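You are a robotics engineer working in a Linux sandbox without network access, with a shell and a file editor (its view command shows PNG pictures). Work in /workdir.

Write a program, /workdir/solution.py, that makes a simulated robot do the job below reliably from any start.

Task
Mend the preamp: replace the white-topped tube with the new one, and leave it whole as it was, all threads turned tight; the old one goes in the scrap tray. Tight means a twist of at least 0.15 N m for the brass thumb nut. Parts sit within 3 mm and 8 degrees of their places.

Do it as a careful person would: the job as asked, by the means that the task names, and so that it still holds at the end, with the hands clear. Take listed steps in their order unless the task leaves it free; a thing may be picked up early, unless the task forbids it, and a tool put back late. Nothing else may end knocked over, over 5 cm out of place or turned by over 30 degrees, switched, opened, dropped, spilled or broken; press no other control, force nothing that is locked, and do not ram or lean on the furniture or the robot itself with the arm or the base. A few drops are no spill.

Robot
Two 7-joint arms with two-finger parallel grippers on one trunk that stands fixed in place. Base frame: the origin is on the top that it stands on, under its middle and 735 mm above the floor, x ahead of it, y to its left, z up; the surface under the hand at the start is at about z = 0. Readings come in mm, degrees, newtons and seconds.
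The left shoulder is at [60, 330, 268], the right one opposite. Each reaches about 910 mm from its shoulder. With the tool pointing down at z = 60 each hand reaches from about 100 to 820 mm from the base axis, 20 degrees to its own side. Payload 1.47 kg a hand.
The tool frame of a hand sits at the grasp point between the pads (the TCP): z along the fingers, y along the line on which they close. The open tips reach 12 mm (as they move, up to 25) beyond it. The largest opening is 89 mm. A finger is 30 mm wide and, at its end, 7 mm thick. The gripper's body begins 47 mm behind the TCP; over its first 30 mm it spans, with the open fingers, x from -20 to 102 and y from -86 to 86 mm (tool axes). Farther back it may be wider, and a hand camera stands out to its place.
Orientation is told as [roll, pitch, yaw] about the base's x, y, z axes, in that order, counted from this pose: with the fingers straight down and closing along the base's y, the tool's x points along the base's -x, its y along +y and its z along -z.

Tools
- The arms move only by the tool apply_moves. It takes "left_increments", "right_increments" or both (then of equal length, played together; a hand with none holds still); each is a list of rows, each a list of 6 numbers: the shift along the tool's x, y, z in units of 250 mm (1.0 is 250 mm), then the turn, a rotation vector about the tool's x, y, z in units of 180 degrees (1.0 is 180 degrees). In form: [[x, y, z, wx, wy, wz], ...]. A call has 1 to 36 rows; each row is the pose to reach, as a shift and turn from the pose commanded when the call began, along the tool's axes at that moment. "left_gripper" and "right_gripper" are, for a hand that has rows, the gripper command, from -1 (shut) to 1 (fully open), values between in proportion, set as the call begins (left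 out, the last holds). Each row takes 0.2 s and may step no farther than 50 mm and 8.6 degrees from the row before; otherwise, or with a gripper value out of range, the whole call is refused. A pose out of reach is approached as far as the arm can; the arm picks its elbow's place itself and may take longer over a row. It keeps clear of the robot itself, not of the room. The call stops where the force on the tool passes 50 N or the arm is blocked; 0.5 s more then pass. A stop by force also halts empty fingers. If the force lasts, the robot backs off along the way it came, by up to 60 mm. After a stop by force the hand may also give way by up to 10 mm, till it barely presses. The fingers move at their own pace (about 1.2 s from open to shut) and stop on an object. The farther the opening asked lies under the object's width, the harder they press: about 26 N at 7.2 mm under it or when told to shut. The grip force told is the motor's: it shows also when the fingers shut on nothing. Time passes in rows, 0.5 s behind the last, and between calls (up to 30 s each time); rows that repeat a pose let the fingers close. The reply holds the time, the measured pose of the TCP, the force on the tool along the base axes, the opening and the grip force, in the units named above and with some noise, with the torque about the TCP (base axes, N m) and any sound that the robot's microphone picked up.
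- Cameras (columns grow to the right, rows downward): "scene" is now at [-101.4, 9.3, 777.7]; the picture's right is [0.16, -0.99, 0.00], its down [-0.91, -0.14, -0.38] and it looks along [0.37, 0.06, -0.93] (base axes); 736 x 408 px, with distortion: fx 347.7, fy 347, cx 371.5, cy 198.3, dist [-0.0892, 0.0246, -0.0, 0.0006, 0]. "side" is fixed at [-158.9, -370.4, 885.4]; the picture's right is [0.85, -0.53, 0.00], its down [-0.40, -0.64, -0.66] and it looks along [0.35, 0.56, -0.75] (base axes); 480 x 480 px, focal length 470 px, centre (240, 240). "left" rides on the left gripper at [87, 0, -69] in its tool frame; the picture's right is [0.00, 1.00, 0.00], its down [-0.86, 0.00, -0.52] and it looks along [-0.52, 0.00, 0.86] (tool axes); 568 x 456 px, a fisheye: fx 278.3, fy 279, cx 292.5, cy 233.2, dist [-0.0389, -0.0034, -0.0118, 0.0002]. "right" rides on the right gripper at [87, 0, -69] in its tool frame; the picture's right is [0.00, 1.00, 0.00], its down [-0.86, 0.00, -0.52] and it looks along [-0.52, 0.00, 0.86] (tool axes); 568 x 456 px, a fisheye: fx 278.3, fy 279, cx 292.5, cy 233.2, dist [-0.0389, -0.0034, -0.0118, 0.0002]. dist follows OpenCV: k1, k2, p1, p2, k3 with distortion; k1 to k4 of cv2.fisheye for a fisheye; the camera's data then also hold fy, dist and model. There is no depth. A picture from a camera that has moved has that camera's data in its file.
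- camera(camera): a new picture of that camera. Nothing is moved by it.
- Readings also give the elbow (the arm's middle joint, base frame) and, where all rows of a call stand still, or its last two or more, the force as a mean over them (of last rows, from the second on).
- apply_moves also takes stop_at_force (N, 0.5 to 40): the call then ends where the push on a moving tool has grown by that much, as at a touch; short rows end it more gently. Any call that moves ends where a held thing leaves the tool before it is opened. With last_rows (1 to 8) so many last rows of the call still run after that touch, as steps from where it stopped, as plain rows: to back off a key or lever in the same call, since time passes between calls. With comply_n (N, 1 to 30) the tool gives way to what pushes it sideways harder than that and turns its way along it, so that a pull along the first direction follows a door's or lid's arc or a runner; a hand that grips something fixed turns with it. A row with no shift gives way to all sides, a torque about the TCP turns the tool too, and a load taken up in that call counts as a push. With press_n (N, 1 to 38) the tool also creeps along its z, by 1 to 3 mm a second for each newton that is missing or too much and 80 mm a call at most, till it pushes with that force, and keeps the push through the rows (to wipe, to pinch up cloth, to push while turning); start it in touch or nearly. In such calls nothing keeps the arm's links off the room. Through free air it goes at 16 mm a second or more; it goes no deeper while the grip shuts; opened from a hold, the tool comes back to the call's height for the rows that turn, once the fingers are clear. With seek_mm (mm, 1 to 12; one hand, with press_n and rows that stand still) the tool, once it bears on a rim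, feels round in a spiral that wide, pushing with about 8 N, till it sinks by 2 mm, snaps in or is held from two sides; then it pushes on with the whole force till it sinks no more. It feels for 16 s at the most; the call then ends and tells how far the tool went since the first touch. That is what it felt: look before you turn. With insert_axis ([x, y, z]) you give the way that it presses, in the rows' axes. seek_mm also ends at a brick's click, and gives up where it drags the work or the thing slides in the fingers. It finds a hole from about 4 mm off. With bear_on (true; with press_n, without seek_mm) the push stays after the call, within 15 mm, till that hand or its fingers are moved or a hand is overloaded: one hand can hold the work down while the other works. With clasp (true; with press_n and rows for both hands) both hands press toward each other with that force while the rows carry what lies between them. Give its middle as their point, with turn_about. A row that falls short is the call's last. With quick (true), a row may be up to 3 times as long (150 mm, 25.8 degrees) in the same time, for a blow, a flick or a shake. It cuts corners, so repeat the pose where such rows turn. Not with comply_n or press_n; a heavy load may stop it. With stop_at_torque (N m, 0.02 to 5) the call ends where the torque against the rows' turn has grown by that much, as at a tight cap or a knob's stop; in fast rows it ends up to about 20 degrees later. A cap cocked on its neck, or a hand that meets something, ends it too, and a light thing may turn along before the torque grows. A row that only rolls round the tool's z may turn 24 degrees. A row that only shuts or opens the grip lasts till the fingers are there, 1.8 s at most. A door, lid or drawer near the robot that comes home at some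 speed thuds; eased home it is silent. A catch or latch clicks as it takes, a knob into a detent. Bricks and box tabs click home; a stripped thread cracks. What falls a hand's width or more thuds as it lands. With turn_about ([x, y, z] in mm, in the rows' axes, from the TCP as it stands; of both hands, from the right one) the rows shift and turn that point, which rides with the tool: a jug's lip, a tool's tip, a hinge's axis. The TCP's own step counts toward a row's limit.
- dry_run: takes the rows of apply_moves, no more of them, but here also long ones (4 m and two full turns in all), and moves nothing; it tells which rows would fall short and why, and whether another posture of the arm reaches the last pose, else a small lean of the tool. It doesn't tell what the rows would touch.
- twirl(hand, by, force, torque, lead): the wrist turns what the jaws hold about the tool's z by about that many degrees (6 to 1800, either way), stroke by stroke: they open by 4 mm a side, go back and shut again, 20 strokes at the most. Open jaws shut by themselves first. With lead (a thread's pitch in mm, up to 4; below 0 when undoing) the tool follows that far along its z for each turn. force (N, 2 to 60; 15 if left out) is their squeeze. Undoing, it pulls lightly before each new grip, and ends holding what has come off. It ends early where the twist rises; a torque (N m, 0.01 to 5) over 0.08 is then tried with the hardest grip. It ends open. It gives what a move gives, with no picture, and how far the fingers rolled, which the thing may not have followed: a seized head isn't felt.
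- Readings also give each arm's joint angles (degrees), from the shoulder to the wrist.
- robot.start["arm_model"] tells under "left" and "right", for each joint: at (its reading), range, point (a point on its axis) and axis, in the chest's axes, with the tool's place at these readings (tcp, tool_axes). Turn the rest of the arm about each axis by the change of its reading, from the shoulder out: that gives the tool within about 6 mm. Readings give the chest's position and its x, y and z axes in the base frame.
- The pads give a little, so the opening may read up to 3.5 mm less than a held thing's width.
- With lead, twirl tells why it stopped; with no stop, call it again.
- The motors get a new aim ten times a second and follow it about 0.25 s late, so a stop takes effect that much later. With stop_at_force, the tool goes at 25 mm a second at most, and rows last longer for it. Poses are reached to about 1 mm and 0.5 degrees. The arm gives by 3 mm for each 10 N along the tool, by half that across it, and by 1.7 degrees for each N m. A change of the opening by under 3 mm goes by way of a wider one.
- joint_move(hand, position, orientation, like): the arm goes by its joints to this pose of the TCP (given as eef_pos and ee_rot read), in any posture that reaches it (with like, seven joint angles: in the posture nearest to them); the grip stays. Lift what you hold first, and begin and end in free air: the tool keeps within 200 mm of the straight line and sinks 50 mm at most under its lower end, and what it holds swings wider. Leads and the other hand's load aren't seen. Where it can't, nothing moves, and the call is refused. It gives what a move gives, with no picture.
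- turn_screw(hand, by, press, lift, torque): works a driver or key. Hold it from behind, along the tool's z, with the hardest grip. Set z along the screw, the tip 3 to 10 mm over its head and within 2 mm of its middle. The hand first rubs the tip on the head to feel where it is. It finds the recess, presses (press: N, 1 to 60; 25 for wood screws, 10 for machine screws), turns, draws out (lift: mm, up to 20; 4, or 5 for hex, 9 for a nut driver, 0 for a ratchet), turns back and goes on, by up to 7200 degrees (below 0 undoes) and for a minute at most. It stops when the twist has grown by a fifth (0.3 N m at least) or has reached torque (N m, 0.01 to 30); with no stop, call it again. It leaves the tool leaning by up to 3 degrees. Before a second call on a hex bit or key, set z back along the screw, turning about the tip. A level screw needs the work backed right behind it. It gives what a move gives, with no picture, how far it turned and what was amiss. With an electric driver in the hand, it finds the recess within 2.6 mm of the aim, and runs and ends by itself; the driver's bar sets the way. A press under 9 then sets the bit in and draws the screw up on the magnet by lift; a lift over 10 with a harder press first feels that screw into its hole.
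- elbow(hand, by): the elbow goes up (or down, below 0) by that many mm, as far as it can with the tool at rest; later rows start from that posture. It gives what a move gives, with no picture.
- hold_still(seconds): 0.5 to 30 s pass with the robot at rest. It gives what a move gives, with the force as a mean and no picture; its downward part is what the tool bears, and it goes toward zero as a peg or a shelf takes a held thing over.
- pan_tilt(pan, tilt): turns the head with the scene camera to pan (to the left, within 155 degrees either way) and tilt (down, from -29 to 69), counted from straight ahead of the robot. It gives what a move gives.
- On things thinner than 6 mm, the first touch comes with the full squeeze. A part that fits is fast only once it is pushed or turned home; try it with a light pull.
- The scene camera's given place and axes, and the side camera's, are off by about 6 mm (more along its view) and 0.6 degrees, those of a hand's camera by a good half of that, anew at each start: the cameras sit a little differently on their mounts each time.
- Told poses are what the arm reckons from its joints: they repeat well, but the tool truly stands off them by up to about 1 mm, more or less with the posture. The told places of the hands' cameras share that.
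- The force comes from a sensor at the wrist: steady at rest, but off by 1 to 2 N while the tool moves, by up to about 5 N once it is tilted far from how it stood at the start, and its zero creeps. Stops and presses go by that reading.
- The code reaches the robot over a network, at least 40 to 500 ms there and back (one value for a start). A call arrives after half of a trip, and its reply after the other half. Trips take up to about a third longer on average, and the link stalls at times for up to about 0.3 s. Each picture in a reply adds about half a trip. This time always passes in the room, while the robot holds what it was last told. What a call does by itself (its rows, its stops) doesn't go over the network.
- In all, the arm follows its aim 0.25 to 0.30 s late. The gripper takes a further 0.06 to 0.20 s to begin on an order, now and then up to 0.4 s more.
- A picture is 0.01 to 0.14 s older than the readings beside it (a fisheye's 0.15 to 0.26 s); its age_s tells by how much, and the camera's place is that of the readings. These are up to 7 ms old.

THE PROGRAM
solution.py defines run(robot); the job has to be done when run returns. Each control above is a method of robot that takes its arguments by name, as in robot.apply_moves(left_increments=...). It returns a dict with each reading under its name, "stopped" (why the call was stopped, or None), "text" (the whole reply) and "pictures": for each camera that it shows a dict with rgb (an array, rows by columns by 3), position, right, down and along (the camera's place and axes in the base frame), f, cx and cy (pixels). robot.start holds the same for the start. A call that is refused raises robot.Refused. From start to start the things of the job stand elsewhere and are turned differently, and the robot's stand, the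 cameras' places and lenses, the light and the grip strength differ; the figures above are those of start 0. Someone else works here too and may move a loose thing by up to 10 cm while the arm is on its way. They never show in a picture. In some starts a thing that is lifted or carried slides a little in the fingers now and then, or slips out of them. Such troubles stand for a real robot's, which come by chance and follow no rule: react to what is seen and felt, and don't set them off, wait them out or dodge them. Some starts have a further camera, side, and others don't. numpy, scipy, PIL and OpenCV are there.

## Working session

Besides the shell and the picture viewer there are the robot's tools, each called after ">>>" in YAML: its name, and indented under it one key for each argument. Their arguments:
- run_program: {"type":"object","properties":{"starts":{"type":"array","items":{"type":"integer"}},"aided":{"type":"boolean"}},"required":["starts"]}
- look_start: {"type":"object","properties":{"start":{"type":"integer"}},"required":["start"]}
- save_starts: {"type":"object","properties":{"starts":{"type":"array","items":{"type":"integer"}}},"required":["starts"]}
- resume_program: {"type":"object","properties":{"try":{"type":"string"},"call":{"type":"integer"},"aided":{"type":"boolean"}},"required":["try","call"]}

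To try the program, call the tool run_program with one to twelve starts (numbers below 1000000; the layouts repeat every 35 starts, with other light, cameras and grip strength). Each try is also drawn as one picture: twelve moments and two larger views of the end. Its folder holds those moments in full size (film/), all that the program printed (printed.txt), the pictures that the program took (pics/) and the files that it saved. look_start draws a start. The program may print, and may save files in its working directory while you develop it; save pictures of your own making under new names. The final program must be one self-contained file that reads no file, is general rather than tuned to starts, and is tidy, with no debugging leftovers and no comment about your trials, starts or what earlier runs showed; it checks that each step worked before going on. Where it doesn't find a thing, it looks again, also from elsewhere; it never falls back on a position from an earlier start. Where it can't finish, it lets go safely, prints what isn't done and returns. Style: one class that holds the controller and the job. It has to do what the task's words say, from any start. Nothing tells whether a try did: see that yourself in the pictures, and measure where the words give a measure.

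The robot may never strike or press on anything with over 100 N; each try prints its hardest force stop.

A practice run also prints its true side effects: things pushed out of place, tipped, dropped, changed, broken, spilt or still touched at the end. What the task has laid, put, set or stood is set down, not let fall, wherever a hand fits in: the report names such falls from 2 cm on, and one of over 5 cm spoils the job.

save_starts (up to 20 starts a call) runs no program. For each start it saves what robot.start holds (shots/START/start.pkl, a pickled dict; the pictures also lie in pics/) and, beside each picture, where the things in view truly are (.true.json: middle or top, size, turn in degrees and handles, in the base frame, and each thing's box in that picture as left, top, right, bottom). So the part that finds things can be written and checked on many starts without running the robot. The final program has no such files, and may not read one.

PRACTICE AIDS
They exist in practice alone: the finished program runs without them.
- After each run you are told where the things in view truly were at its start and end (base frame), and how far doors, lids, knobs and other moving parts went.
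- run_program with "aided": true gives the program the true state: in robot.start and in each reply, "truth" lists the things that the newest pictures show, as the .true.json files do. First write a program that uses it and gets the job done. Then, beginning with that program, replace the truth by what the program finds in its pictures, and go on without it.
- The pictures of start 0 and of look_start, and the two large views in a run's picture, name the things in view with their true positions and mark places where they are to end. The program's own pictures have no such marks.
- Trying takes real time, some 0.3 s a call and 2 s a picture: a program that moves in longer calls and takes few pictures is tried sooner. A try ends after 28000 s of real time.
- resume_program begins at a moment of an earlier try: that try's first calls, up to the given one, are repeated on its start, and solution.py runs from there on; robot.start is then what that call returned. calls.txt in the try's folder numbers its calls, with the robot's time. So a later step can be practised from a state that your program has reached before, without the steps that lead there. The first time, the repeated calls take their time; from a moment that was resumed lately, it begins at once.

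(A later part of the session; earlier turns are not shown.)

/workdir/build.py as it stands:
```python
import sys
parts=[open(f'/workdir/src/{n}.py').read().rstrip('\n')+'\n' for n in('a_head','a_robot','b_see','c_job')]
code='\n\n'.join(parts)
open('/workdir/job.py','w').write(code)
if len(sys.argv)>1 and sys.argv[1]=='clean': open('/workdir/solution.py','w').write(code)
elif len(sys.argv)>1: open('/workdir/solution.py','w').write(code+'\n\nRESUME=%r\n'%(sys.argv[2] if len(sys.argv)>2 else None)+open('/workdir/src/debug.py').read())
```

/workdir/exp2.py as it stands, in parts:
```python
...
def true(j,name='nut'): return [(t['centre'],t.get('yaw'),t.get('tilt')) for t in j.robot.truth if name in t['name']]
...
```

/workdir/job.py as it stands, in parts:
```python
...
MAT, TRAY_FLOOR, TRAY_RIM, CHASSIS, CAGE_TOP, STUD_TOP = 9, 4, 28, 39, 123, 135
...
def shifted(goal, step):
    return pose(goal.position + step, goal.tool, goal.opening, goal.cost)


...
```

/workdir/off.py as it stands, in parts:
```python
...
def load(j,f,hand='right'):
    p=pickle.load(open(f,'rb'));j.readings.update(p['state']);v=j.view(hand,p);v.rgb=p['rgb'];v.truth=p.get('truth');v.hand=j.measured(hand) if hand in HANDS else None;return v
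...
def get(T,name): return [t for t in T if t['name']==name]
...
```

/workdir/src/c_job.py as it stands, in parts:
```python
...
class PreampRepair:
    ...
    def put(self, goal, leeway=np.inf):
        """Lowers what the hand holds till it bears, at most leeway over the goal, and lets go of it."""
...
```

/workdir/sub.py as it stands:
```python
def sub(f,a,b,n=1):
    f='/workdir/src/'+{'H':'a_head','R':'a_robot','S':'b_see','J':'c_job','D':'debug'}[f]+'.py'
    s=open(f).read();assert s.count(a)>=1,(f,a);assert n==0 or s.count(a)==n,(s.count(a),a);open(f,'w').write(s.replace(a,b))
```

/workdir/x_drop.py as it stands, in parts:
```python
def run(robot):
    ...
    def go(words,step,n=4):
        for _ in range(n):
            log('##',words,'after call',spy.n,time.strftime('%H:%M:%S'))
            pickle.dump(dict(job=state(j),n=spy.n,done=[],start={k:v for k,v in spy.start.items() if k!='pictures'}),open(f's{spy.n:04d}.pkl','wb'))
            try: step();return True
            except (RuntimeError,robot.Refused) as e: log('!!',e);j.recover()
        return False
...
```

View /workdir/runs/045_start131/film.png

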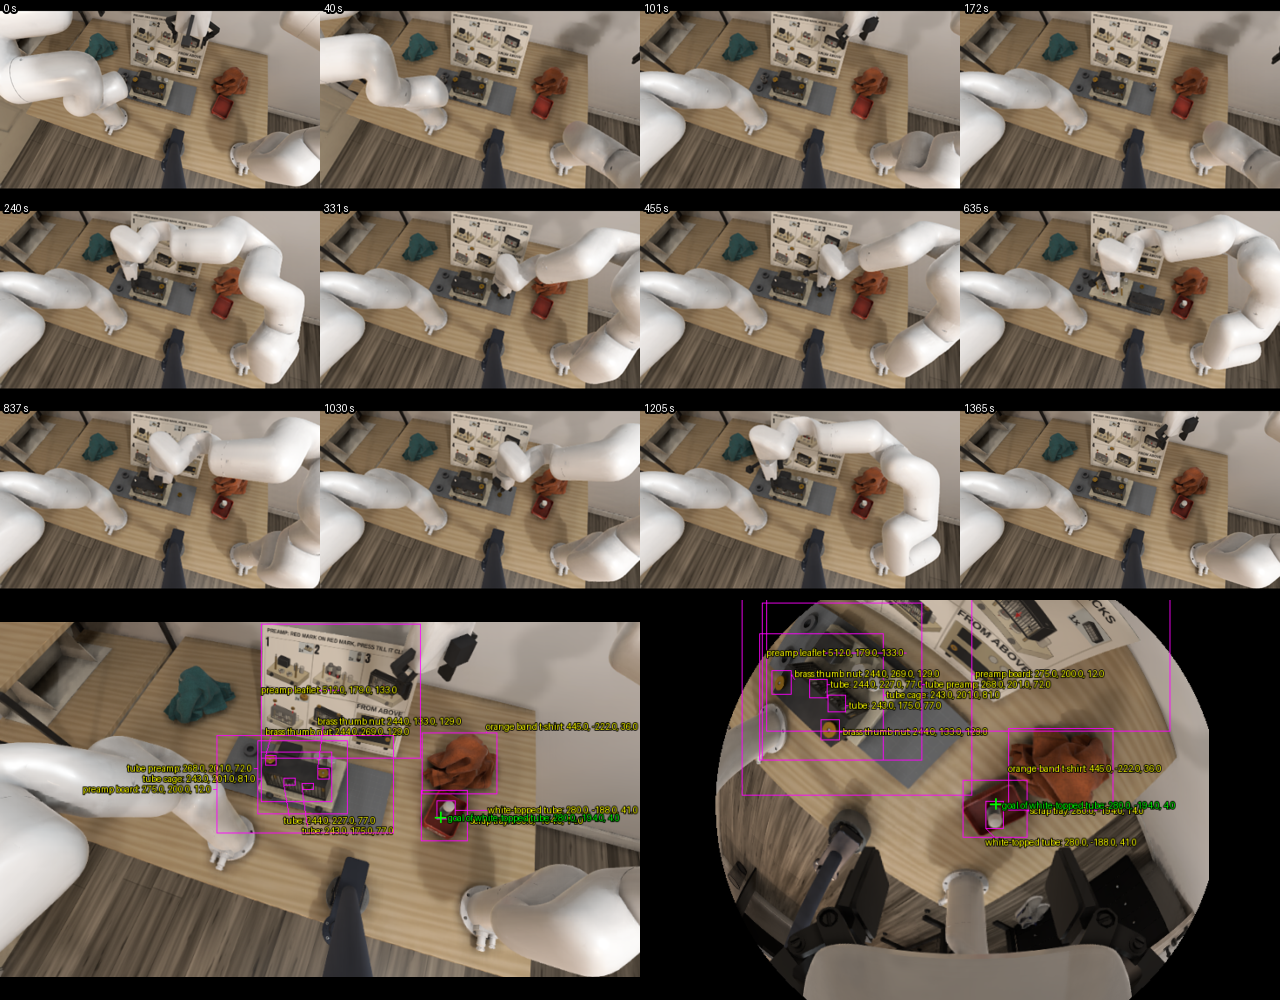

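```bash
cd /workdir; ls runs/045_start131; sed -n 1,6p runs/045_start131/calls.txt | cut -c1-300; wc -l runs/045_start131/calls.txt
```

```text
calls.txt
film
film.png
pics
printed.txt
solution.py
1 3.4 s joint_move
2 7.1 s joint_move
3 7.4 s dry_run
4 11.8 s apply_moves
5 12.6 s apply_moves
6 12.7 s camera
735 runs/045_start131/calls.txt
```

```bash
cd /workdir && python3 - <<'E'
import glob,re,numpy as np
np.set_printoptions(precision=1,suppress=True)
for f in sorted(glob.glob('runs/04[34]*/log.txt')):
    s=open(f).read()
    est=[np.array(eval(m)[:2]) for m in re.findall(r'spot_tray \{centre=(\[.*?\])',s)]
    t=np.array(re.findall(r'\(scrap tra, (-?\d+), (-?\d+)',s)[-1],float)
    w=np.array(re.findall(r'\(white-top, (-?\d+), (-?\d+)',s)[-1],float)
    print(f[5:16],[e-t for e in est],'tube',w-t)
E
```

```text
043_start70 [array([1.6, 3.9]), array([0.4, 0.1])] tube [2. 4.]
043_start71 [array([2.3, 3.4]), array([ 0.5, -0.1])] tube [3. 5.]
043_start72 [array([0.3, 7.2]), array([0.4, 0.9])] tube [1. 7.]
043_start73 [array([1.8, 5.4]), array([-0.4,  0. ])] tube [3. 6.]
043_start74 [array([0.7, 5.9]), array([0.8, 0.6])] tube [0. 6.]
043_start75 [array([2.3, 2.2]), array([-0.6, -0.1])] tube [3. 2.]
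043_start76 [array([0.7, 4.7]), array([-0.1, -0.8])] tube [1. 6.]
043_start77 [array([1.6, 9.2]), array([-0.3, -0.6]), array([ 0.6, -0.2])] tube [15. -1.]
043_start78 [array([1.2, 4. ]), array([0.4, 1. ])] tube [1. 4.]
043_start79 [array([-0.6,  2.1]), array([-0.3, -0.7])] tube [0. 4.]
043_start80 [array([-1.,  5.]), array([0.4, 0.6])] tube [-1.  6.]
043_start81 [array([1.7, 6.1]), array([0.8, 1.6])] tube [1. 6.]
044_start82 [array([0.7, 6.1]), array([-0.8,  1. ])] tube [1. 7.]
044_start83 [array([-0.4,  3.2]), array([-0.9, -0.2])] tube [1. 5.]
044_start84 [array([1.9, 1.4]), array([0.2, 1.1])] tube [2. 2.]
044_start85 [array([-0.2,  5.3]), array([0.6, 0.9])] tube [0. 6.]
044_start86 [array([1.8, 4.6]), array([-0.3, -3.3]), array([ 0.2, -0.2])] tube [ 1. -2.]
044_start87 [array([1.4, 7.5]), array([-0.6,  0.6])] tube [2. 8.]
044_start88 [array([3.7, 5.9]), array([-0.2,  0.5])] tube [4. 7.]
044_start89 [array([-0.5,  3.9]), array([1.3, 1.2])] tube [-1.  5.]
044_start90 [array([0.9, 4.8]), array([0.4, 0.3])] tube [1. 6.]
044_start91 [array([-0.3,  2.6]), array([ 0.7, -0.3])] tube [1. 3.]
044_start92 [array([-0.7,  6.6]), array([-0.7,  0.1])] tube [0. 7.]
044_start93 [array([-1.3,  6.1]), array([-0.1,  1.6])] tube [-2.  7.]
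```

```bash
cd /workdir && python3 - <<'E'
from sub import sub
sub('J','self.put(goal, TRAY_RIM - TRAY_FLOOR - 4)','self.put(shifted(goal, tray.centre - expected), TRAY_RIM - TRAY_FLOOR - 4)')
sub('J','(u, 0, TRAY_FLOOR - tray.middle[2]), abs(u) / 2)','(u, 0, TRAY_FLOOR - tray.middle[2]), abs(u))')
E
python3 build.py dev
```

```text
(no output)
```

>>> run_program:
  starts: [129,131,136,133,151,152,153,154,155,156,157,158]
  aided: true

```text
start 129: the program ran to its end; ended at 1690 s after 786 calls; force stops 0; side effects: none; picture: runs/046_start129/film.png
truly, at the start (base frame, mm): tube cage middle [245.0, 200.0, 81.0], turned -90.0 degrees; tube middle [245.0, 226.0, 77.0], turned -90.0 degrees; tube middle [155.0, 404.0, 14.0], turned 51.0 degrees; brass thumb nut middle [245.0, 268.0, 129.0], turned -90.0 degrees; brass thumb nut middle [245.0, 132.0, 129.0], turned -90.0 degrees; white-topped tube middle [245.0, 174.0, 77.0], turned -90.0 degrees; scrap tray top [201.0, -217.0, 4.0], turned -83.0 degrees; tube preamp middle [269.0, 200.0, 72.0], turned -90.0 degrees; preamp leaflet middle [520.0, 222.0, 133.0], turned -101.0 degrees; preamp board middle [275.0, 200.0, 12.0], turned -90.0 degrees; teal band t-shirt middle [455.0, 622.0, 36.0], its own corners (two of the hem, then the upper outer ends) [[376.0, 622.0, 2.0], [448.0, 633.0, 2.0], [502.0, 529.0, 1.0], [400.0, 705.0, 1.0]], the middle of its top edge [537.0, 609.0, 5.0], 19% lying open
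truly, at the end (base frame, mm): tube cage middle [244.0, 200.0, 81.0], turned -90.0 degrees; tube middle [245.0, 227.0, 77.0], turned -90.0 degrees; tube middle [246.0, 175.0, 77.0], turned -90.0 degrees; brass thumb nut middle [245.0, 269.0, 129.0], turned 126.0 degrees; brass thumb nut middle [245.0, 133.0, 129.0], turned 36.0 degrees; white-topped tube middle [202.0, -215.0, 41.0], turned -90.0 degrees; scrap tray top [201.0, -217.0, 4.0], turned -83.0 degrees; orange band t-shirt middle [445.0, -222.0, 36.0], its own corners (two of the hem, then the upper outer ends) [[524.0, -223.0, 2.0], [452.0, -233.0, 2.0], [398.0, -130.0, 1.0], [500.0, -305.0, 1.0]], the middle of its top edge [363.0, -209.0, 5.0], 19% lying open; preamp leaflet middle [520.0, 222.0, 133.0], turned -101.0 degrees; tube preamp middle [269.0, 201.0, 72.0], turned -90.0 degrees; scrap tray middle [201.0, -217.0, 14.0], turned -83.0 degrees; preamp board middle [275.0, 200.0, 12.0], turned -90.0 degrees
Trying to tighten the right nut: the right nut isn't where it was
Trying to tighten the right nut: the right nut slipped out
The preamp is mended.

start 131: the program ran to its end; ended at 1274 s after 683 calls; force stops 0; side effects: none; picture: runs/046_start131/film.png
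truly, at the start (base frame, mm): tube cage middle [245.0, 200.0, 81.0], turned -90.0 degrees; tube middle [245.0, 226.0, 77.0], turned -90.0 degrees; tube middle [272.0, 362.0, 46.0], turned 32.0 degrees; brass thumb nut middle [245.0, 268.0, 129.0], turned -90.0 degrees; brass thumb nut middle [245.0, 132.0, 129.0], turned -90.0 degrees; white-topped tube middle [245.0, 174.0, 77.0], turned -90.0 degrees; scrap tray top [280.0, -194.0, 4.0], turned -105.0 degrees; preamp leaflet middle [512.0, 179.0, 133.0], turned -88.0 degrees; tube preamp middle [269.0, 200.0, 72.0], turned -90.0 degrees; preamp board middle [275.0, 200.0, 12.0], turned -90.0 degrees; teal band t-shirt middle [455.0, 622.0, 36.0], its own corners (two of the hem, then the upper outer ends) [[376.0, 622.0, 2.0], [448.0, 633.0, 2.0], [502.0, 529.0, 1.0], [400.0, 705.0, 1.0]], the middle of its top edge [537.0, 609.0, 5.0], 19% lying open; scrap tray middle [280.0, -194.0, 14.0], turned -105.0 degrees
truly, at the end (base frame, mm): tube cage middle [244.0, 199.0, 81.0], turned -90.0 degrees; tube middle [244.0, 226.0, 77.0], turned -90.0 degrees; tube middle [244.0, 174.0, 77.0], turned -94.0 degrees; brass thumb nut middle [244.0, 268.0, 129.0], turned -55.0 degrees; brass thumb nut middle [244.0, 132.0, 129.0], turned -125.0 degrees; white-topped tube middle [280.0, -193.0, 41.0], turned -90.0 degrees; scrap tray top [280.0, -194.0, 4.0], turned -105.0 degrees; preamp leaflet middle [512.0, 179.0, 133.0], turned -88.0 degrees; orange band t-shirt middle [445.0, -222.0, 36.0], its own corners (two of the hem, then the upper outer ends) [[524.0, -223.0, 2.0], [452.0, -233.0, 2.0], [398.0, -130.0, 1.0], [500.0, -305.0, 1.0]], the middle of its top edge [363.0, -209.0, 5.0], 19% lying open; scrap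 tray middle [280.0, -194.0, 14.0], turned -105.0 degrees; tube preamp middle [268.0, 200.0, 72.0], turned -90.0 degrees; preamp board middle [275.0, 200.0, 12.0], turned -90.0 degrees
Trying to tighten the left nut: the left nut slipped out
The preamp is mended.

start 136: the program ran to its end; ended at 1372 s after 712 calls; force stops 0; side effects: none; picture: runs/046_start136/film.png
truly, at the start (base frame, mm): tube cage middle [245.0, 200.0, 81.0], turned -90.0 degrees; tube middle [245.0, 226.0, 77.0], turned -90.0 degrees; tube middle [314.0, 334.0, 46.0], turned 84.0 degrees; brass thumb nut middle [245.0, 268.0, 129.0], turned -90.0 degrees; brass thumb nut middle [245.0, 132.0, 129.0], turned -90.0 degrees; white-topped tube middle [245.0, 174.0, 77.0], turned -90.0 degrees; scrap tray top [233.0, -245.0, 4.0], turned -105.0 degrees; preamp leaflet middle [535.0, 161.0, 133.0], turned -85.0 degrees; teal band t-shirt middle [455.0, 622.0, 36.0], its own corners (two of the hem, then the upper outer ends) [[376.0, 622.0, 2.0], [448.0, 633.0, 2.0], [502.0, 529.0, 1.0], [400.0, 705.0, 1.0]], the middle of its top edge [537.0, 609.0, 5.0], 19% lying open; tube preamp middle [269.0, 200.0, 72.0], turned -90.0 degrees; preamp board middle [275.0, 200.0, 12.0], turned -90.0 degrees; orange band t-shirt middle [445.0, -222.0, 36.0], its own corners (two of the hem, then the upper outer ends) [[524.0, -223.0, 2.0], [452.0, -233.0, 2.0], [398.0, -130.0, 1.0], [500.0, -305.0, 1.0]], the middle of its top edge [363.0, -209.0, 5.0], 19% lying open
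truly, at the end (base frame, mm): tube cage middle [244.0, 200.0, 81.0], turned -90.0 degrees; tube middle [245.0, 227.0, 77.0], turned -90.0 degrees; tube middle [244.0, 175.0, 77.0], turned -91.0 degrees; brass thumb nut middle [245.0, 269.0, 129.0], turned -55.0 degrees; brass thumb nut middle [244.0, 133.0, 129.0], turned -112.0 degrees; white-topped tube middle [233.0, -243.0, 41.0], turned -90.0 degrees; scrap tray top [233.0, -245.0, 4.0], turned -105.0 degrees; preamp leaflet middle [535.0, 161.0, 133.0], turned -85.0 degrees; orange band t-shirt middle [445.0, -222.0, 36.0], its own corners (two of the hem, then the upper outer ends) [[524.0, -223.0, 2.0], [452.0, -233.0, 2.0], [398.0, -130.0, 1.0], [500.0, -305.0, 1.0]], the middle of its top edge [363.0, -209.0, 5.0], 19% lying open; tube preamp middle [269.0, 201.0, 72.0], turned -90.0 degrees; scrap tray middle [233.0, -245.0, 14.0], turned -105.0 degrees; preamp board middle [275.0, 200.0, 12.0], turned -90.0 degrees
The preamp is mended.

start 133: the program ran to its end; ended at 1363 s after 687 calls; force stops 0; side effects: none; picture: runs/046_start133/film.png
truly, at the start (base frame, mm): tube cage middle [245.0, 200.0, 81.0], turned -90.0 degrees; tube middle [245.0, 226.0, 77.0], turned -90.0 degrees; tube middle [267.0, 415.0, 46.0], turned 148.0 degrees; brass thumb nut middle [245.0, 268.0, 129.0], turned -90.0 degrees; brass thumb nut middle [245.0, 132.0, 129.0], turned -90.0 degrees; white-topped tube middle [245.0, 174.0, 77.0], turned -90.0 degrees; scrap tray top [278.0, -228.0, 4.0], turned -98.0 degrees; teal band t-shirt middle [455.0, 622.0, 36.0], its own corners (two of the hem, then the upper outer ends) [[376.0, 622.0, 2.0], [448.0, 633.0, 2.0], [502.0, 529.0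, 1.0], [400.0, 705.0, 1.0]], the middle of its top edge [537.0, 609.0, 5.0], 19% lying open; preamp leaflet middle [505.0, 210.0, 133.0], turned -89.0 degrees; tube preamp middle [269.0, 200.0, 72.0], turned -90.0 degrees; preamp board middle [275.0, 200.0, 12.0], turned -90.0 degrees
truly, at the end (base frame, mm): tube cage middle [244.0, 199.0, 81.0], turned -90.0 degrees; tube middle [244.0, 226.0, 77.0], turned -90.0 degrees; tube middle [244.0, 174.0, 77.0], turned -90.0 degrees; brass thumb nut middle [244.0, 268.0, 129.0], turned 86.0 degrees; brass thumb nut middle [244.0, 132.0, 129.0], turned -125.0 degrees; white-topped tube middle [280.0, -225.0, 41.0], turned -92.0 degrees; scrap tray top [278.0, -228.0, 4.0], turned -98.0 degrees; orange band t-shirt middle [445.0, -222.0, 36.0], its own corners (two of the hem, then the upper outer ends) [[524.0, -223.0, 2.0], [452.0, -233.0, 2.0], [398.0, -130.0, 1.0], [500.0, -305.0, 1.0]], the middle of its top edge [363.0, -209.0, 5.0], 19% lying open; preamp leaflet middle [505.0, 210.0, 133.0], turned -89.0 degrees; scrap tray middle [278.0, -228.0, 14.0], turned -98.0 degrees; tube preamp middle [268.0, 200.0, 72.0], turned -90.0 degrees; preamp board middle [275.0, 200.0, 12.0], turned -90.0 degrees
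The preamp is mended.

start 151: the program ran to its end; ended at 1226 s after 661 calls; force stops 0; side effects: none; picture: runs/046_start151/film.png
truly, at the start (base frame, mm): tube cage middle [245.0, 200.0, 81.0], turned -90.0 degrees; tube middle [245.0, 226.0, 77.0], turned -90.0 degrees; tube middle [151.0, 142.0, 37.0], turned 58.0 degrees; brass thumb nut middle [245.0, 268.0, 129.0], turned -90.0 degrees; brass thumb nut middle [245.0, 132.0, 129.0], turned -90.0 degrees; white-topped tube middle [245.0, 174.0, 77.0], turned -90.0 degrees; scrap tray top [254.0, -232.0, 4.0], turned -78.0 degrees; preamp leaflet middle [486.0, 250.0, 133.0], turned -89.0 degrees; teal band t-shirt middle [455.0, 622.0, 36.0], its own corners (two of the hem, then the upper outer ends) [[376.0, 622.0, 2.0], [448.0, 633.0, 2.0], [502.0, 529.0, 1.0], [400.0, 705.0, 1.0]], the middle of its top edge [537.0, 609.0, 5.0], 19% lying open; orange band t-shirt middle [445.0, -222.0, 36.0], its own corners (two of the hem, then the upper outer ends) [[524.0, -223.0, 2.0], [452.0, -233.0, 2.0], [398.0, -130.0, 1.0], [500.0, -305.0, 1.0]], the middle of its top edge [363.0, -209.0, 5.0], 19% lying open
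truly, at the end (base frame, mm): tube cage middle [246.0, 199.0, 81.0], turned -90.0 degrees; tube middle [245.0, 225.0, 77.0], turned -90.0 degrees; tube middle [245.0, 173.0, 77.0], turned -92.0 degrees; brass thumb nut middle [245.0, 267.0, 129.0], turned 125.0 degrees; brass thumb nut middle [245.0, 131.0, 129.0], turned -144.0 degrees; white-topped tube middle [254.0, -231.0, 41.0], turned -90.0 degrees; scrap tray top [254.0, -232.0, 4.0], turned -78.0 degrees; orange band t-shirt middle [445.0, -222.0, 36.0], its own corners (two of the hem, then the upper outer ends) [[524.0, -223.0, 2.0], [452.0, -233.0, 2.0], [398.0, -130.0, 1.0], [500.0, -305.0, 1.0]], the middle of its top edge [363.0, -209.0, 5.0], 19% lying open; preamp leaflet middle [486.0, 250.0, 133.0], turned -89.0 degrees; tube preamp middle [269.0, 199.0, 72.0], turned -90.0 degrees; scrap tray middle [254.0, -232.0, 14.0], turned -78.0 degrees; preamp board middle [275.0, 200.0, 12.0], turned -90.0 degrees
The preamp is mended.

start 152: the program ran to its end; ended at 1442 s after 667 calls; force stops 0; side effects: none; picture: runs/046_start152/film.png
truly, at the start (base frame, mm): tube cage middle [195.0, 150.0, 81.0], turned -90.0 degrees; tube middle [195.0, 176.0, 77.0], turned -90.0 degrees; tube middle [183.0, 373.0, 46.0], turned -111.0 degrees; brass thumb nut middle [195.0, 218.0, 129.0], turned -90.0 degrees; brass thumb nut middle [195.0, 82.0, 129.0], turned -90.0 degrees; white-topped tube middle [195.0, 124.0, 77.0], turned -90.0 degrees; scrap tray top [225.0, -227.0, 4.0], turned -82.0 degrees; teal band t-shirt middle [405.0, 572.0, 36.0], its own corners (two of the hem, then the upper outer ends) [[326.0, 572.0, 2.0], [398.0, 583.0, 2.0], [452.0, 479.0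, 1.0], [350.0, 655.0, 1.0]], the middle of its top edge [487.0, 559.0, 5.0], 19% lying open; preamp leaflet middle [491.0, 94.0, 133.0], turned -82.0 degrees; tube preamp middle [219.0, 150.0, 72.0], turned -90.0 degrees; preamp board middle [225.0, 150.0, 12.0], turned -90.0 degrees
truly, at the end (base frame, mm): tube cage middle [195.0, 150.0, 81.0], turned -90.0 degrees; tube middle [195.0, 176.0, 77.0], turned -90.0 degrees; tube middle [196.0, 124.0, 77.0], turned -93.0 degrees; brass thumb nut middle [195.0, 218.0, 129.0], turned 127.0 degrees; brass thumb nut middle [195.0, 82.0, 129.0], turned 124.0 degrees; white-topped tube middle [226.0, -225.0, 41.0], turned -92.0 degrees; scrap tray top [225.0, -227.0, 4.0], turned -82.0 degrees; preamp leaflet middle [491.0, 94.0, 133.0], turned -82.0 degrees; tube preamp middle [219.0, 150.0, 72.0], turned -90.0 degrees; orange band t-shirt middle [395.0, -272.0, 36.0], its own corners (two of the hem, then the upper outer ends) [[474.0, -272.0, 2.0], [402.0, -283.0, 2.0], [348.0, -179.0, 1.0], [450.0, -355.0, 1.0]], the middle of its top edge [313.0, -259.0, 5.0], 19% lying open; preamp board middle [225.0, 150.0, 12.0], turned -90.0 degrees; scrap tray middle [225.0, -227.0, 14.0], turned -82.0 degrees
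The preamp is mended.

start 153: the program ran to its end; ended at 1189 s after 655 calls; force stops 0; side effects: none; picture: runs/046_start153/film.png
truly, at the start (base frame, mm): tube cage middle [245.0, 200.0, 81.0], turned -90.0 degrees; tube middle [245.0, 226.0, 77.0], turned -90.0 degrees; tube middle [193.0, 337.0, 46.0], turned 69.0 degrees; brass thumb nut middle [245.0, 268.0, 129.0], turned -90.0 degrees; brass thumb nut middle [245.0, 132.0, 129.0], turned -90.0 degrees; white-topped tube middle [245.0, 174.0, 77.0], turned -90.0 degrees; scrap tray top [280.0, -236.0, 4.0], turned -85.0 degrees; tube preamp middle [269.0, 200.0, 72.0], turned -90.0 degrees; teal band t-shirt middle [455.0, 622.0, 36.0], its own corners (two of the hem, then the upper outer ends) [[376.0, 622.0, 2.0], [448.0, 633.0, 2.0], [502.0, 529.0, 1.0], [400.0, 705.0, 1.0]], the middle of its top edge [537.0, 609.0, 5.0], 19% lying open; preamp leaflet middle [547.0, 204.0, 133.0], turned -82.0 degrees
truly, at the end (base frame, mm): tube cage middle [245.0, 201.0, 81.0], turned -90.0 degrees; tube middle [245.0, 226.0, 77.0], turned -90.0 degrees; tube middle [246.0, 174.0, 77.0], turned -91.0 degrees; brass thumb nut middle [245.0, 268.0, 129.0], turned 127.0 degrees; brass thumb nut middle [245.0, 132.0, 129.0], turned -128.0 degrees; white-topped tube middle [280.0, -236.0, 41.0], turned -92.0 degrees; scrap tray top [280.0, -236.0, 4.0], turned -85.0 degrees; orange band t-shirt middle [445.0, -222.0, 36.0], its own corners (two of the hem, then the upper outer ends) [[524.0, -222.0, 2.0], [452.0, -233.0, 2.0], [398.0, -129.0, 1.0], [500.0, -305.0, 1.0]], the middle of its top edge [363.0, -209.0, 5.0], 19% lying open; preamp leaflet middle [547.0, 204.0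, 133.0], turned -82.0 degrees; tube preamp middle [269.0, 200.0, 72.0], turned -90.0 degrees; scrap tray middle [280.0, -236.0, 14.0], turned -85.0 degrees; preamp board middle [275.0, 200.0, 12.0], turned -90.0 degrees
The preamp is mended.

start 154: the program ran to its end; ended at 1363 s after 718 calls; force stops 0; side effects: none; picture: runs/046_start154/film.png
truly, at the start (base frame, mm): tube cage middle [245.0, 200.0, 81.0], turned -90.0 degrees; tube middle [245.0, 226.0, 77.0], turned -90.0 degrees; tube middle [308.0, 421.0, 46.0], turned 90.0 degrees; brass thumb nut middle [245.0, 268.0, 129.0], turned -90.0 degrees; brass thumb nut middle [245.0, 132.0, 129.0], turned -90.0 degrees; white-topped tube middle [245.0, 174.0, 77.0], turned -90.0 degrees; scrap tray top [252.0, -216.0, 4.0], turned -84.0 degrees; preamp leaflet middle [523.0, 228.0, 133.0], turned -103.0 degrees; tube preamp middle [269.0, 200.0, 72.0], turned -90.0 degrees; teal band t-shirt middle [455.0, 622.0, 36.0], its own corners (two of the hem, then the upper outer ends) [[376.0, 622.0, 2.0], [448.0, 633.0, 2.0], [502.0, 529.0, 1.0], [400.0, 705.0, 1.0]], the middle of its top edge [537.0, 609.0, 5.0], 19% lying open; preamp board middle [275.0, 200.0, 12.0], turned -90.0 degrees; orange band t-shirt middle [445.0, -222.0, 36.0], its own corners (two of the hem, then the upper outer ends) [[524.0, -223.0, 2.0], [452.0, -233.0, 2.0], [398.0, -130.0, 1.0], [500.0, -305.0, 1.0]], the middle of its top edge [363.0, -209.0, 5.0], 19% lying open
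truly, at the end (base frame, mm): tube cage middle [244.0, 200.0, 81.0], turned -90.0 degrees; tube middle [244.0, 226.0, 77.0], turned -90.0 degrees; tube middle [244.0, 174.0, 77.0], turned -91.0 degrees; brass thumb nut middle [245.0, 268.0, 129.0], turned -54.0 degrees; brass thumb nut middle [244.0, 132.0, 129.0], turned -125.0 degrees; white-topped tube middle [253.0, -215.0, 41.0], turned -93.0 degrees; scrap tray top [252.0, -216.0, 4.0], turned -84.0 degrees; orange band t-shirt middle [445.0, -222.0, 36.0], its own corners (two of the hem, then the upper outer ends) [[524.0, -223.0, 2.0], [452.0, -233.0, 2.0], [398.0, -130.0, 1.0], [500.0, -305.0, 1.0]], the middle of its top edge [363.0, -209.0, 5.0], 19% lying open; preamp leaflet middle [523.0, 228.0, 133.0], turned -103.0 degrees; tube preamp middle [268.0, 200.0, 72.0], turned -90.0 degrees; scrap tray middle [252.0, -216.0, 14.0], turned -84.0 degrees; preamp board middle [275.0, 200.0, 12.0], turned -90.0 degrees
The preamp is mended.

start 155: the program ran to its end; ended at 1337 s after 648 calls; force stops 0; side effects: none; picture: runs/046_start155/film.png
truly, at the start (base frame, mm): tube cage middle [245.0, 200.0, 81.0], turned -90.0 degrees; tube middle [245.0, 226.0, 77.0], turned -90.0 degrees; tube middle [246.0, 472.0, 37.0], turned -96.0 degrees; brass thumb nut middle [245.0, 268.0, 129.0], turned -90.0 degrees; brass thumb nut middle [245.0, 132.0, 129.0], turned -90.0 degrees; white-topped tube middle [245.0, 174.0, 77.0], turned -90.0 degrees; scrap tray top [215.0, -212.0, 4.0], turned -94.0 degrees; preamp leaflet middle [569.0, 107.0, 133.0], turned -90.0 degrees; teal band t-shirt middle [455.0, 622.0, 36.0], its own corners (two of the hem, then the upper outer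 ends) [[376.0, 622.0, 2.0], [448.0, 633.0, 2.0], [502.0, 529.0, 1.0], [400.0, 705.0, 1.0]], the middle of its top edge [537.0, 609.0, 5.0], 19% lying open; tube preamp middle [269.0, 200.0, 72.0], turned -90.0 degrees
truly, at the end (base frame, mm): tube cage middle [245.0, 199.0, 81.0], turned -90.0 degrees; tube middle [245.0, 226.0, 77.0], turned -90.0 degrees; tube middle [244.0, 174.0, 77.0], turned -93.0 degrees; brass thumb nut middle [245.0, 268.0, 129.0], turned 131.0 degrees; brass thumb nut middle [244.0, 132.0, 129.0], turned -126.0 degrees; white-topped tube middle [216.0, -209.0, 41.0], turned -91.0 degrees; scrap tray top [215.0, -212.0, 4.0], turned -94.0 degrees; preamp leaflet middle [569.0, 107.0, 133.0], turned -90.0 degrees; orange band t-shirt middle [445.0, -222.0, 36.0], its own corners (two of the hem, then the upper outer ends) [[524.0, -223.0, 2.0], [452.0, -233.0, 2.0], [398.0, -130.0, 1.0], [500.0, -305.0, 1.0]], the middle of its top edge [363.0, -209.0, 5.0], 19% lying open; tube preamp middle [269.0, 200.0, 72.0], turned -90.0 degrees; scrap tray middle [215.0, -212.0, 14.0], turned -94.0 degrees; preamp board middle [275.0, 200.0, 12.0], turned -90.0 degrees
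The preamp is mended.

start 156: the program ran to its end; ended at 1335 s after 662 calls; force stops 0; side effects: none; picture: runs/046_start156/film.png
truly, at the start (base frame, mm): tube cage middle [245.0, 200.0, 81.0], turned -90.0 degrees; tube middle [245.0, 226.0, 77.0], turned -90.0 degrees; tube middle [303.0, 434.0, 46.0], turned 39.0 degrees; brass thumb nut middle [245.0, 268.0, 129.0], turned -90.0 degrees; brass thumb nut middle [245.0, 132.0, 129.0], turned -90.0 degrees; white-topped tube middle [245.0, 174.0, 77.0], turned -90.0 degrees; scrap tray top [203.0, -225.0, 4.0], turned -102.0 degrees; teal band t-shirt middle [455.0, 622.0, 36.0], its own corners (two of the hem, then the upper outer ends) [[376.0, 622.0, 2.0], [448.0, 633.0, 2.0], [502.0, 529.0, 1.0], [400.0, 705.0, 1.0]], the middle of its top edge [537.0, 609.0, 5.0], 19% lying open; preamp leaflet middle [541.0, 129.0, 133.0], turned -101.0 degrees; orange band t-shirt middle [445.0, -222.0, 36.0], its own corners (two of the hem, then the upper outer ends) [[524.0, -223.0, 2.0], [452.0, -233.0, 2.0], [398.0, -130.0, 1.0], [500.0, -305.0, 1.0]], the middle of its top edge [363.0, -209.0, 5.0], 19% lying open; tube preamp middle [269.0, 200.0, 72.0], turned -90.0 degrees
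truly, at the end (base frame, mm): tube cage middle [246.0, 200.0, 81.0], turned -90.0 degrees; tube middle [246.0, 227.0, 77.0], turned -90.0 degrees; tube middle [246.0, 175.0, 77.0], turned -90.0 degrees; brass thumb nut middle [246.0, 269.0, 129.0], turned -47.0 degrees; brass thumb nut middle [245.0, 133.0, 129.0], turned -126.0 degrees; white-topped tube middle [204.0, -224.0, 41.0], turned -90.0 degrees; scrap tray top [203.0, -225.0, 4.0], turned -102.0 degrees; preamp leaflet middle [541.0, 129.0, 133.0], turned -101.0 degrees; orange band t-shirt middle [445.0, -222.0, 36.0], its own corners (two of the hem, then the upper outer ends) [[524.0, -223.0, 2.0], [452.0, -233.0, 2.0], [398.0, -130.0, 1.0], [500.0, -305.0, 1.0]], the middle of its top edge [363.0, -209.0, 5.0], 19% lying open; tube preamp middle [270.0, 201.0, 72.0], turned -90.0 degrees; scrap tray middle [203.0, -225.0, 14.0], turned -102.0 degrees; preamp board middle [275.0, 201.0, 12.0], turned -90.0 degrees
The preamp is mended.

start 157: the program ran to its end; ended at 1286 s after 649 calls; force stops 0; side effects: none; picture: runs/046_start157/film.png
truly, at the start (base frame, mm): tube cage middle [245.0, 200.0, 81.0], turned -90.0 degrees; tube middle [245.0, 226.0, 77.0], turned -90.0 degrees; tube middle [336.0, 345.0, 46.0], turned 129.0 degrees; brass thumb nut middle [245.0, 268.0, 129.0], turned -90.0 degrees; brass thumb nut middle [245.0, 132.0, 129.0], turned -90.0 degrees; white-topped tube middle [245.0, 174.0, 77.0], turned -90.0 degrees; scrap tray top [261.0, -214.0, 4.0], turned -95.0 degrees; preamp leaflet middle [500.0, 97.0, 133.0], turned -92.0 degrees; tube preamp middle [269.0, 200.0, 72.0], turned -90.0 degrees; teal band t-shirt middle [455.0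, 622.0, 36.0], its own corners (two of the hem, then the upper outer ends) [[376.0, 622.0, 2.0], [448.0, 633.0, 2.0], [502.0, 529.0, 1.0], [400.0, 705.0, 1.0]], the middle of its top edge [537.0, 609.0, 5.0], 19% lying open; preamp board middle [275.0, 200.0, 12.0], turned -90.0 degrees
truly, at the end (base frame, mm): tube cage middle [244.0, 199.0, 81.0], turned -90.0 degrees; tube middle [244.0, 226.0, 77.0], turned -90.0 degrees; tube middle [245.0, 174.0, 77.0], turned -89.0 degrees; brass thumb nut middle [244.0, 268.0, 129.0], turned -55.0 degrees; brass thumb nut middle [244.0, 132.0, 129.0], turned -124.0 degrees; white-topped tube middle [261.0, -212.0, 41.0], turned -90.0 degrees; scrap tray top [261.0, -214.0, 4.0], turned -95.0 degrees; preamp leaflet middle [500.0, 97.0, 133.0], turned -92.0 degrees; orange band t-shirt middle [445.0, -222.0, 36.0], its own corners (two of the hem, then the upper outer ends) [[524.0, -223.0, 2.0], [452.0, -233.0, 2.0], [398.0, -130.0, 1.0], [500.0, -305.0, 1.0]], the middle of its top edge [363.0, -209.0, 5.0], 19% lying open; scrap tray middle [261.0, -214.0, 14.0], turned -95.0 degrees; tube preamp middle [268.0, 200.0, 72.0], turned -90.0 degrees; preamp board middle [275.0, 200.0, 12.0], turned -90.0 degrees
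The preamp is mended.

start 158: the program ran to its end; ended at 1435 s after 713 calls; force stops 0; side effects: none; picture: runs/046_start158/film.png
truly, at the start (base frame, mm): tube cage middle [195.0, 150.0, 81.0], turned -90.0 degrees; tube middle [209.0, 291.0, 23.0], turned -39.0 degrees; brass thumb nut middle [195.0, 218.0, 129.0], turned -90.0 degrees; brass thumb nut middle [195.0, 82.0, 129.0], turned -90.0 degrees; scrap tray top [222.0, -291.0, 4.0], turned -96.0 degrees; preamp leaflet middle [505.0, 98.0, 133.0], turned -89.0 degrees; teal band t-shirt middle [405.0, 572.0, 36.0], its own corners (two of the hem, then the upper outer ends) [[326.0, 572.0, 2.0], [398.0, 583.0, 2.0], [452.0, 479.0, 1.0], [350.0, 655.0, 1.0]], the middle of its top edge [487.0, 559.0, 5.0], 19% lying open; tube preamp middle [219.0, 150.0, 72.0], turned -90.0 degrees; preamp board middle [225.0, 150.0, 12.0], turned -90.0 degrees; orange band t-shirt middle [395.0, -272.0, 36.0], its own corners (two of the hem, then the upper outer ends) [[474.0, -273.0, 2.0], [402.0, -283.0, 2.0], [348.0, -180.0, 1.0], [450.0, -355.0, 1.0]], the middle of its top edge [313.0, -259.0, 5.0], 19% lying open
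truly, at the end (base frame, mm): tube cage middle [195.0, 150.0, 81.0], turned -90.0 degrees; tube middle [194.0, 176.0, 77.0], turned -90.0 degrees; tube middle [194.0, 124.0, 77.0], turned -91.0 degrees; brass thumb nut middle [194.0, 218.0, 129.0], turned -53.0 degrees; brass thumb nut middle [194.0, 82.0, 129.0], turned -120.0 degrees; white-topped tube middle [222.0, -289.0, 41.0], turned -90.0 degrees; scrap tray top [222.0, -291.0, 4.0], turned -96.0 degrees; preamp leaflet middle [505.0, 98.0, 133.0], turned -89.0 degrees; tube preamp middle [218.0, 150.0, 72.0], turned -90.0 degrees; orange band t-shirt middle [395.0, -272.0, 36.0], its own corners (two of the hem, then the upper outer ends) [[474.0, -273.0, 2.0], [402.0, -283.0, 2.0], [348.0, -180.0, 1.0], [450.0, -355.0, 1.0]], the middle of its top edge [313.0, -259.0, 5.0], 19% lying open; preamp board middle [225.0, 150.0, 12.0], turned -90.0 degrees
The preamp is mended.
```

```bash
cd /workdir; for s in 129 131; do grep -B6 -A1 '^!!' runs/046_start$s/log.txt | grep -v PIC | sed 's/ q \[.*\]//; s/  */ /g' | cut -c1-260; echo; done; for s in 129 136 154 158; do grep '^##' runs/046_start$s/log.txt | sed 's/## //; s/ after call /:/; s/ [0-9][0-9]:.*//' | tr '\n' ';'; echo; done
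```

```text
492 t1060 r 15 {'stop_at_force': 8} [337.5 42.7 45.9] [ 0. 0. -15.] F [ 0.4 0.7 -0.1] Mz -0.05 w 39.6 STOP stopped in row 15 (right hand): the force on the tool changed by as much as was asked; the commanded pose now 
493 t1062 r 5 [337.6 41.1 107.9] [ 0. 0. -15.] F [ 0.2 0.3 -0.5] Mz -0.04 w 40.0 
495 t1065 r 8 [332.5 37.9 107.2] [-0. -0. 30.] F [ 0.8 0.1 -0.7] Mz -0.04 w 39.6 
496 t1066 r 1 [332.7 38. 107.2] [-0. -0. 30.] F [ 0.6 0.5 -0.6] Mz -0.03 w 39.6 
 = climb [337.8, 39.28, 16.53] -0.18
!! the right nut isn't where it was
 truth [(tube cage, 244, 199, 81, -90, 0), (tube, 245, 226, 77, -90, 0), (tube, 246, 174, 77, -90, 0), (brass thu, 285, 42, 16, 120, 0), (brass thu, 333, 11, 16, -110, 0), (white-top, 202, -215, 41, -90, 0), (scrap tra, 201, -217, 4, -83, None), (tube prea, 26
--
 = climb [333.64, 11.25, 16.34] 0.78
522 t1115 r 14 {'stop_at_force': 8} [333.7 11.7 37.2] [ 0. -0. 0.] F [ 0.3 0.5 -0.4] Mz -0.04 w 40.0 
523 t1117 r 1 {'gripper': -1.0} [333.2 11.9 37. ] [ 0. -0. 0.] F [ 0.3 0.1 -0.4] Mz -0.04 w 23.2 
524 t1120 r 15 {'stop_at_force': 9} [333.3 11.2 74.6] [ 0. -0. 0.] F [ 0.5 0.2 -0.3] Mz -0.03 w 0.0 STOP stopped in row 10 (right hand): the held thing left the tool; the commanded pose is now the measured one
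525 t1121 r 1 {'gripper': -0.66} [333.3 11.5 75. ] [ 0. -0. 0.] F [ 0.3 0.4 -0.4] Mz -0.03 w 14.8 
!! the right nut slipped out
 truth [(tube cage, 244, 199, 81, -90, 0), (tube, 245, 226, 77, -90, 0), (tube, 246, 174, 77, -90, 0), (brass thu, 285, 42, 16, 120, 0), (brass thu, 335, 12, 16, -112, 0), (white-top, 202, -215, 41, -90, 0), (scrap tra, 201, -217, 4, -83, None), (tube prea, 26

 = climb [283.31, 42.7, 16.81] 0.77
532 t984 r 15 {'stop_at_force': 8} [282.9 43. 37.4] [ 0. 0. 150.] F [-0.7 -0.2 0.5] Mz 0.01 w 40.3 
533 t986 r 1 {'gripper': -1.0} [282.9 43. 37.8] [ 0. 0. 150.] F [-1. -0.6 0.8] Mz 0.0 w 24.0 
534 t989 r 15 {'stop_at_force': 9} [282.7 42.6 108.2] [ 0. 0. 150.] F [-0.7 -0.5 0.3] Mz 0.0 w 18.4 
535 t990 r 1 {'gripper': -0.66} [282.7 42.6 108.1] [ 0. 0. 150.] F [-0.7 -0.6 0.5] Mz 0.0 w 15.2 
!! the left nut slipped out
 truth [(tube cage, 244, 199, 81, -90, 0), (tube, 245, 226, 77, -90, 0), (tube, 244, 174, 77, -94, 0), (brass thu, 284, 42, 16, -58, 0), (brass thu, 245, 132, 129, -121, 0), (white-top, 280, -193, 41, -90, 0), (scrap tra, 280, -194, 4, -105, None), (tube prea,

find the preamp and the tray:0;stand the new tube ready:41;take off the left nut:150;take off the right nut:227;take off the cage:302;lay the nuts ready:324;put the old tube in the tray:324;fit the new tube:372;put the cage back:427;tighten the right nut:472;let go:497;draw back:498;tighten the right nut:503;let go:525;draw back:526;tighten the right nut:530;tighten the left nut:643;try both nuts again:752;move the hands clear:782;
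find the preamp and the tray:0;stand the new tube ready:41;take off the left nut:98;take off the right nut:171;take off the cage:244;lay the nuts ready:266;put the old tube in the tray:266;fit the new tube:315;put the cage back:393;tighten the right nut:433;tighten the left nut:570;try both nuts again:678;move the hands clear:708;
find the preamp and the tray:0;stand the new tube ready:41;take off the left nut:105;take off the right nut:176;take off the cage:247;lay the nuts ready:269;put the old tube in the tray:269;fit the new tube:317;put the cage back:424;tighten the right nut:467;tighten the left nut:577;try both nuts again:684;move the hands clear:714;
find the preamp and the tray:0;stand the new tube ready:41;take off the left nut:139;take off the right nut:212;take off the cage:283;lay the nuts ready:310;put the old tube in the tray:310;fit the new tube:358;put the cage back:410;tighten the right nut:458;tighten the left nut:568;try both nuts again:679;move the hands clear:709;
```

```bash
cd /workdir && cat off.py; cat t20.py | head -40; python3 - <<'E'
import glob,json
for s in range(35):
    fs=glob.glob(f'shots/{s}/pics/*.true.json')+glob.glob(f'shots/{s}/*.true.json')
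    T={}
    for f in fs:
        d=json.load(open(f));d=d if isinstance(d,list) else d.get('things',d)
        for t in d:
            c=t.get('centre') or t.get('middle') or t.get('top')
            T[(t['name'],tuple(c))]=t
    cage=[k[1] for k in T if k[0]=='tube cage']
    if not cage: print(s,'-',len(fs));continue
    for k,t in T.items():
        if k[0]=='tube' and k[1][2]<60: print(s,cage[0][:2],[k[1][0]-cage[0][0],k[1][1]-cage[0][1],k[1][2]],t.get('yaw'),t.get('tilt'))
E
```

```text
"offline helpers on top of job.py"
import pickle,glob,json,time,numpy as np,cv2
from job import *
np.set_printoptions(precision=2,suppress=True,linewidth=200)
class Fake:
    class Refused(Exception): pass
    def __init__(s,start): s.start=start
def fresh(s): return PreampRepair(Fake(pickle.load(open(f'/workdir/shots/{s%35}/start.pkl','rb'))))
def load(j,f,hand='right'):
    p=pickle.load(open(f,'rb'));j.readings.update(p['state']);v=j.view(hand,p);v.rgb=p['rgb'];v.truth=p.get('truth');v.hand=j.measured(hand) if hand in HANDS else None;return v
def truth(s):
    T={}
    for f in glob.glob(f'/workdir/shots/{s%35}/pics/*.true.json'):
        for t in json.load(open(f))['things']: T[(t['name'],str(t.get('centre',t.get('top'))))]=t
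    return list(T.values())
def get(T,name): return [t for t in T if t['name']==name]
S12=[0,1,2,6,10,11,13,18,19,22,24,34]
def surveyed(s):
    j=fresh(s);j.preamp,_=caged_preamp(j.first_looks);j.hand='right'
    V=[load(j,f'/workdir/runs/014_start{s}/R{k}.pkl') for k in range(5)];j.board=j.preamp;j.calibrate(V);j.board=j.preamp
    return j,V
def crop(v,P,lines=(),size=60,k=4,gain=1):
    u,w=project(v,np.array(P,float));M=np.array([[k,0,size*k/2-k*u],[0,k,size*k/2-k*w]],float)
    im=cv2.warpAffine(np.clip(v.rgb[:,:,::-1]*float(gain),0,255).astype(np.uint8),M,(int(size*k),int(size*k)),flags=cv2.INTER_CUBIC)
    for L in lines:
        for q in project(v,np.array(L,float).reshape(-1,3))@M[:,:2].T+M[:,2]:
            if np.isfinite(q).all() and abs(q).max()<1e4: cv2.circle(im,(int(round(q[0])),int(round(q[1]))),1,(0,255,0),-1)
    return im
def sheet(ims,cols,f='/workdir/v/m.png'):
    ims=list(ims)+[ims[0]*0]*(-len(ims)%cols)
    cv2.imwrite(f,np.vstack([np.hstack(ims[i:i+cols]) for i in range(0,len(ims),cols)]))

def vload(run,n,j=None):
    f=f'/workdir/runs/{run}/v{n:04d}.pkl'
    if j is None:
        j=PreampRepair(Fake({**pickle.load(open('/workdir/shots/0/start.pkl','rb')),'pictures':{}}));vars(j).update(pickle.load(open(f,'rb'))['job'])
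    return j,load(j,f,j.hand)
def vlist(run,a,b): return [n for n in sorted(int(f[-8:-4]) for f in glob.glob(f'/workdir/runs/{run}/v*.pkl')) if a<=n<=b]
"coverage of nut grasps round the preamp"
from off import *
import sys
from multiprocessing import Pool
j,v=vload('039_start54',vlist('039_start54',640,660)[0])
j.preamp=j.board=np.array([244.5,200,0.]);j.last_seen={}
tray=j.loose['tray']
def setup(case):
    j.loose={'tray':tray}
    j.fitted={'other tube':26,'new tube':-26}
    if case=='on': j.fitted.update({'cage':0,'right nut':-68,'left nut':68})
    else: j.loose['cage']=block((*placed(j.board,[[-15,-204,0]])[0,:2],0),*CAGE,(9,93))
def room(goal,solids,needs,height=110):
    pts,nd=hand_points(round(goal.opening));nd=np.where(nd>2,needs[1],needs[0])
    P=goal.position+pts@goal.tool.T
    for lift in (0,25,50,80,110):
        for s in solids:
            if (distance(s,P+UP*lift)-nd).min()<0: return False
    return True
def first(args):
    case,u,v=args;setup(case)
    c=placed(j.preamp,[[u,v,0]])[0];fl=j.floor(c);c[2]=fl+6.5
    S=[s for s in j.solids(back=190) if beside(s,c)<150]
    if min(distance(s,c+np.vstack([12.1*circle(UP,30),[[0,0,0]]])).min() for s in S)<0: return '#'
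    S.sort(key=lambda s:beside(s,c))
    if fl<CHASSIS and beside(block(j.preamp,*BODY,(0,1)),c)>70: return ' '
    for sym,leans,needs in (('.',(0,),(2,7)),('l',(12,-12),(2,7)),('t',(0,),(0.7,2)),('u',(12,-12),(.7,2)),('L',(25,-25),(2,7)),('U',(25,-25),(.7,2))):
        for aside in (0,6,-6,11,-11):
            for lean in leans:
                for yaw in range(0,360,15):
                    if abs(wrapped(yaw-bearing(c-j.models['right'].point[0])))<15: continue
                    for op in (32,) if needs[0]>1 else (30,):
                        tool=downward(yaw)@turned((0,1,0),lean)
                        g=pose(c+tool@(lean/4.5,0,-21-3.3*abs(lean)/30)+aside*downward(yaw)[:,0],tool,op)
                        if room(g,S,needs): return sym if abs(aside)<7 else sym+'*'
    return 'X'
if __name__=='__main__':
    U=np.arange(137,-90,-6.5);V=np.r_[np.arange(143.5,-150,-13)+0.3]
    U=[138,128,118,98,85,72,60,52,43,35,20,0,-20,-40,-58,-71,-80,-95];V=[140,128,118,98,85,70,55,40,25,12,0,-12,-25,-40,-50,-60,-70,-85,-98,-118,-128,-140]
    with Pool(2) as p:
0 (195.0, 150.0) [-108.0, 70.0, 37.0] 159.0 0
1 (195.0, 150.0) [28.0, 233.0, 46.0] 158.0 0
2 (245.0, 200.0) [93.0, 130.0, 36.0] -170.0 53
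3 (245.0, 200.0) [-15.0, 140.0, 46.0] -56.0 0
4 (245.0, 200.0) [-111.0, -18.0, 37.0] 74.0 0
5 (245.0, 200.0) [-13.0, 223.0, 46.0] 99.0 0
6 (195.0, 150.0) [45.0, 133.0, 35.0] -54.0 57
7 (245.0, 200.0) [-44.0, 149.0, 46.0] 50.0 0
8 (245.0, 200.0) [-104.0, 21.0, 37.0] 119.0 0
9 (245.0, 200.0) [6.0, 252.0, 37.0] 1.0 0
10 (245.0, 250.0) [86.0, 348.0, 15.0] 66.0 92
11 (245.0, 200.0) [-94.0, -58.0, 37.0] 58.0 0
12 (195.0, 150.0) [-12.0, 223.0, 46.0] -111.0 0
13 (245.0, 200.0) [-52.0, 137.0, 46.0] 69.0 0
14 (245.0, 200.0) [63.0, 221.0, 46.0] 90.0 0
15 (245.0, 200.0) [1.0, 272.0, 37.0] -96.0 0
16 (245.0, 200.0) [58.0, 234.0, 46.0] 39.0 0
17 (245.0, 200.0) [91.0, 145.0, 46.0] 129.0 0
18 (195.0, 150.0) [14.0, 141.0, 23.0] -39.0 92
19 (245.0, 200.0) [-70.0, 149.0, 37.0] -117.0 0
20 (245.0, 200.0) [25.0, 229.0, 46.0] -169.0 0
21 (245.0, 200.0) [14.0, 262.0, 37.0] 83.0 0
22 (245.0, 200.0) [-1.0, 139.0, 23.0] -36.0 92
23 (195.0, 150.0) [-100.0, -8.0, 37.0] 117.0 0
24 (245.0, 200.0) [-90.0, 204.0, 14.0] 51.0 92
25 (245.0, 200.0) [-111.0, 28.0, 37.0] 77.0 0
26 (245.0, 200.0) [27.0, 162.0, 46.0] 32.0 0
27 (245.0, 200.0) [38.0, 238.0, 46.0] 42.0 0
28 (245.0, 200.0) [22.0, 215.0, 46.0] 148.0 0
29 (245.0, 200.0) [96.0, 131.0, 36.0] -31.0 55
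30 (245.0, 200.0) [-109.0, -5.0, 37.0] 152.0 0
31 (245.0, 200.0) [69.0, 134.0, 46.0] 84.0 0
32 (245.0, 200.0) [36.0, 251.0, 37.0] -77.0 0
33 (245.0, 200.0) [28.0, 195.0, 46.0] 76.0 0
34 (245.0, 200.0) [-33.0, -160.0, 46.0] 74.0 0
```

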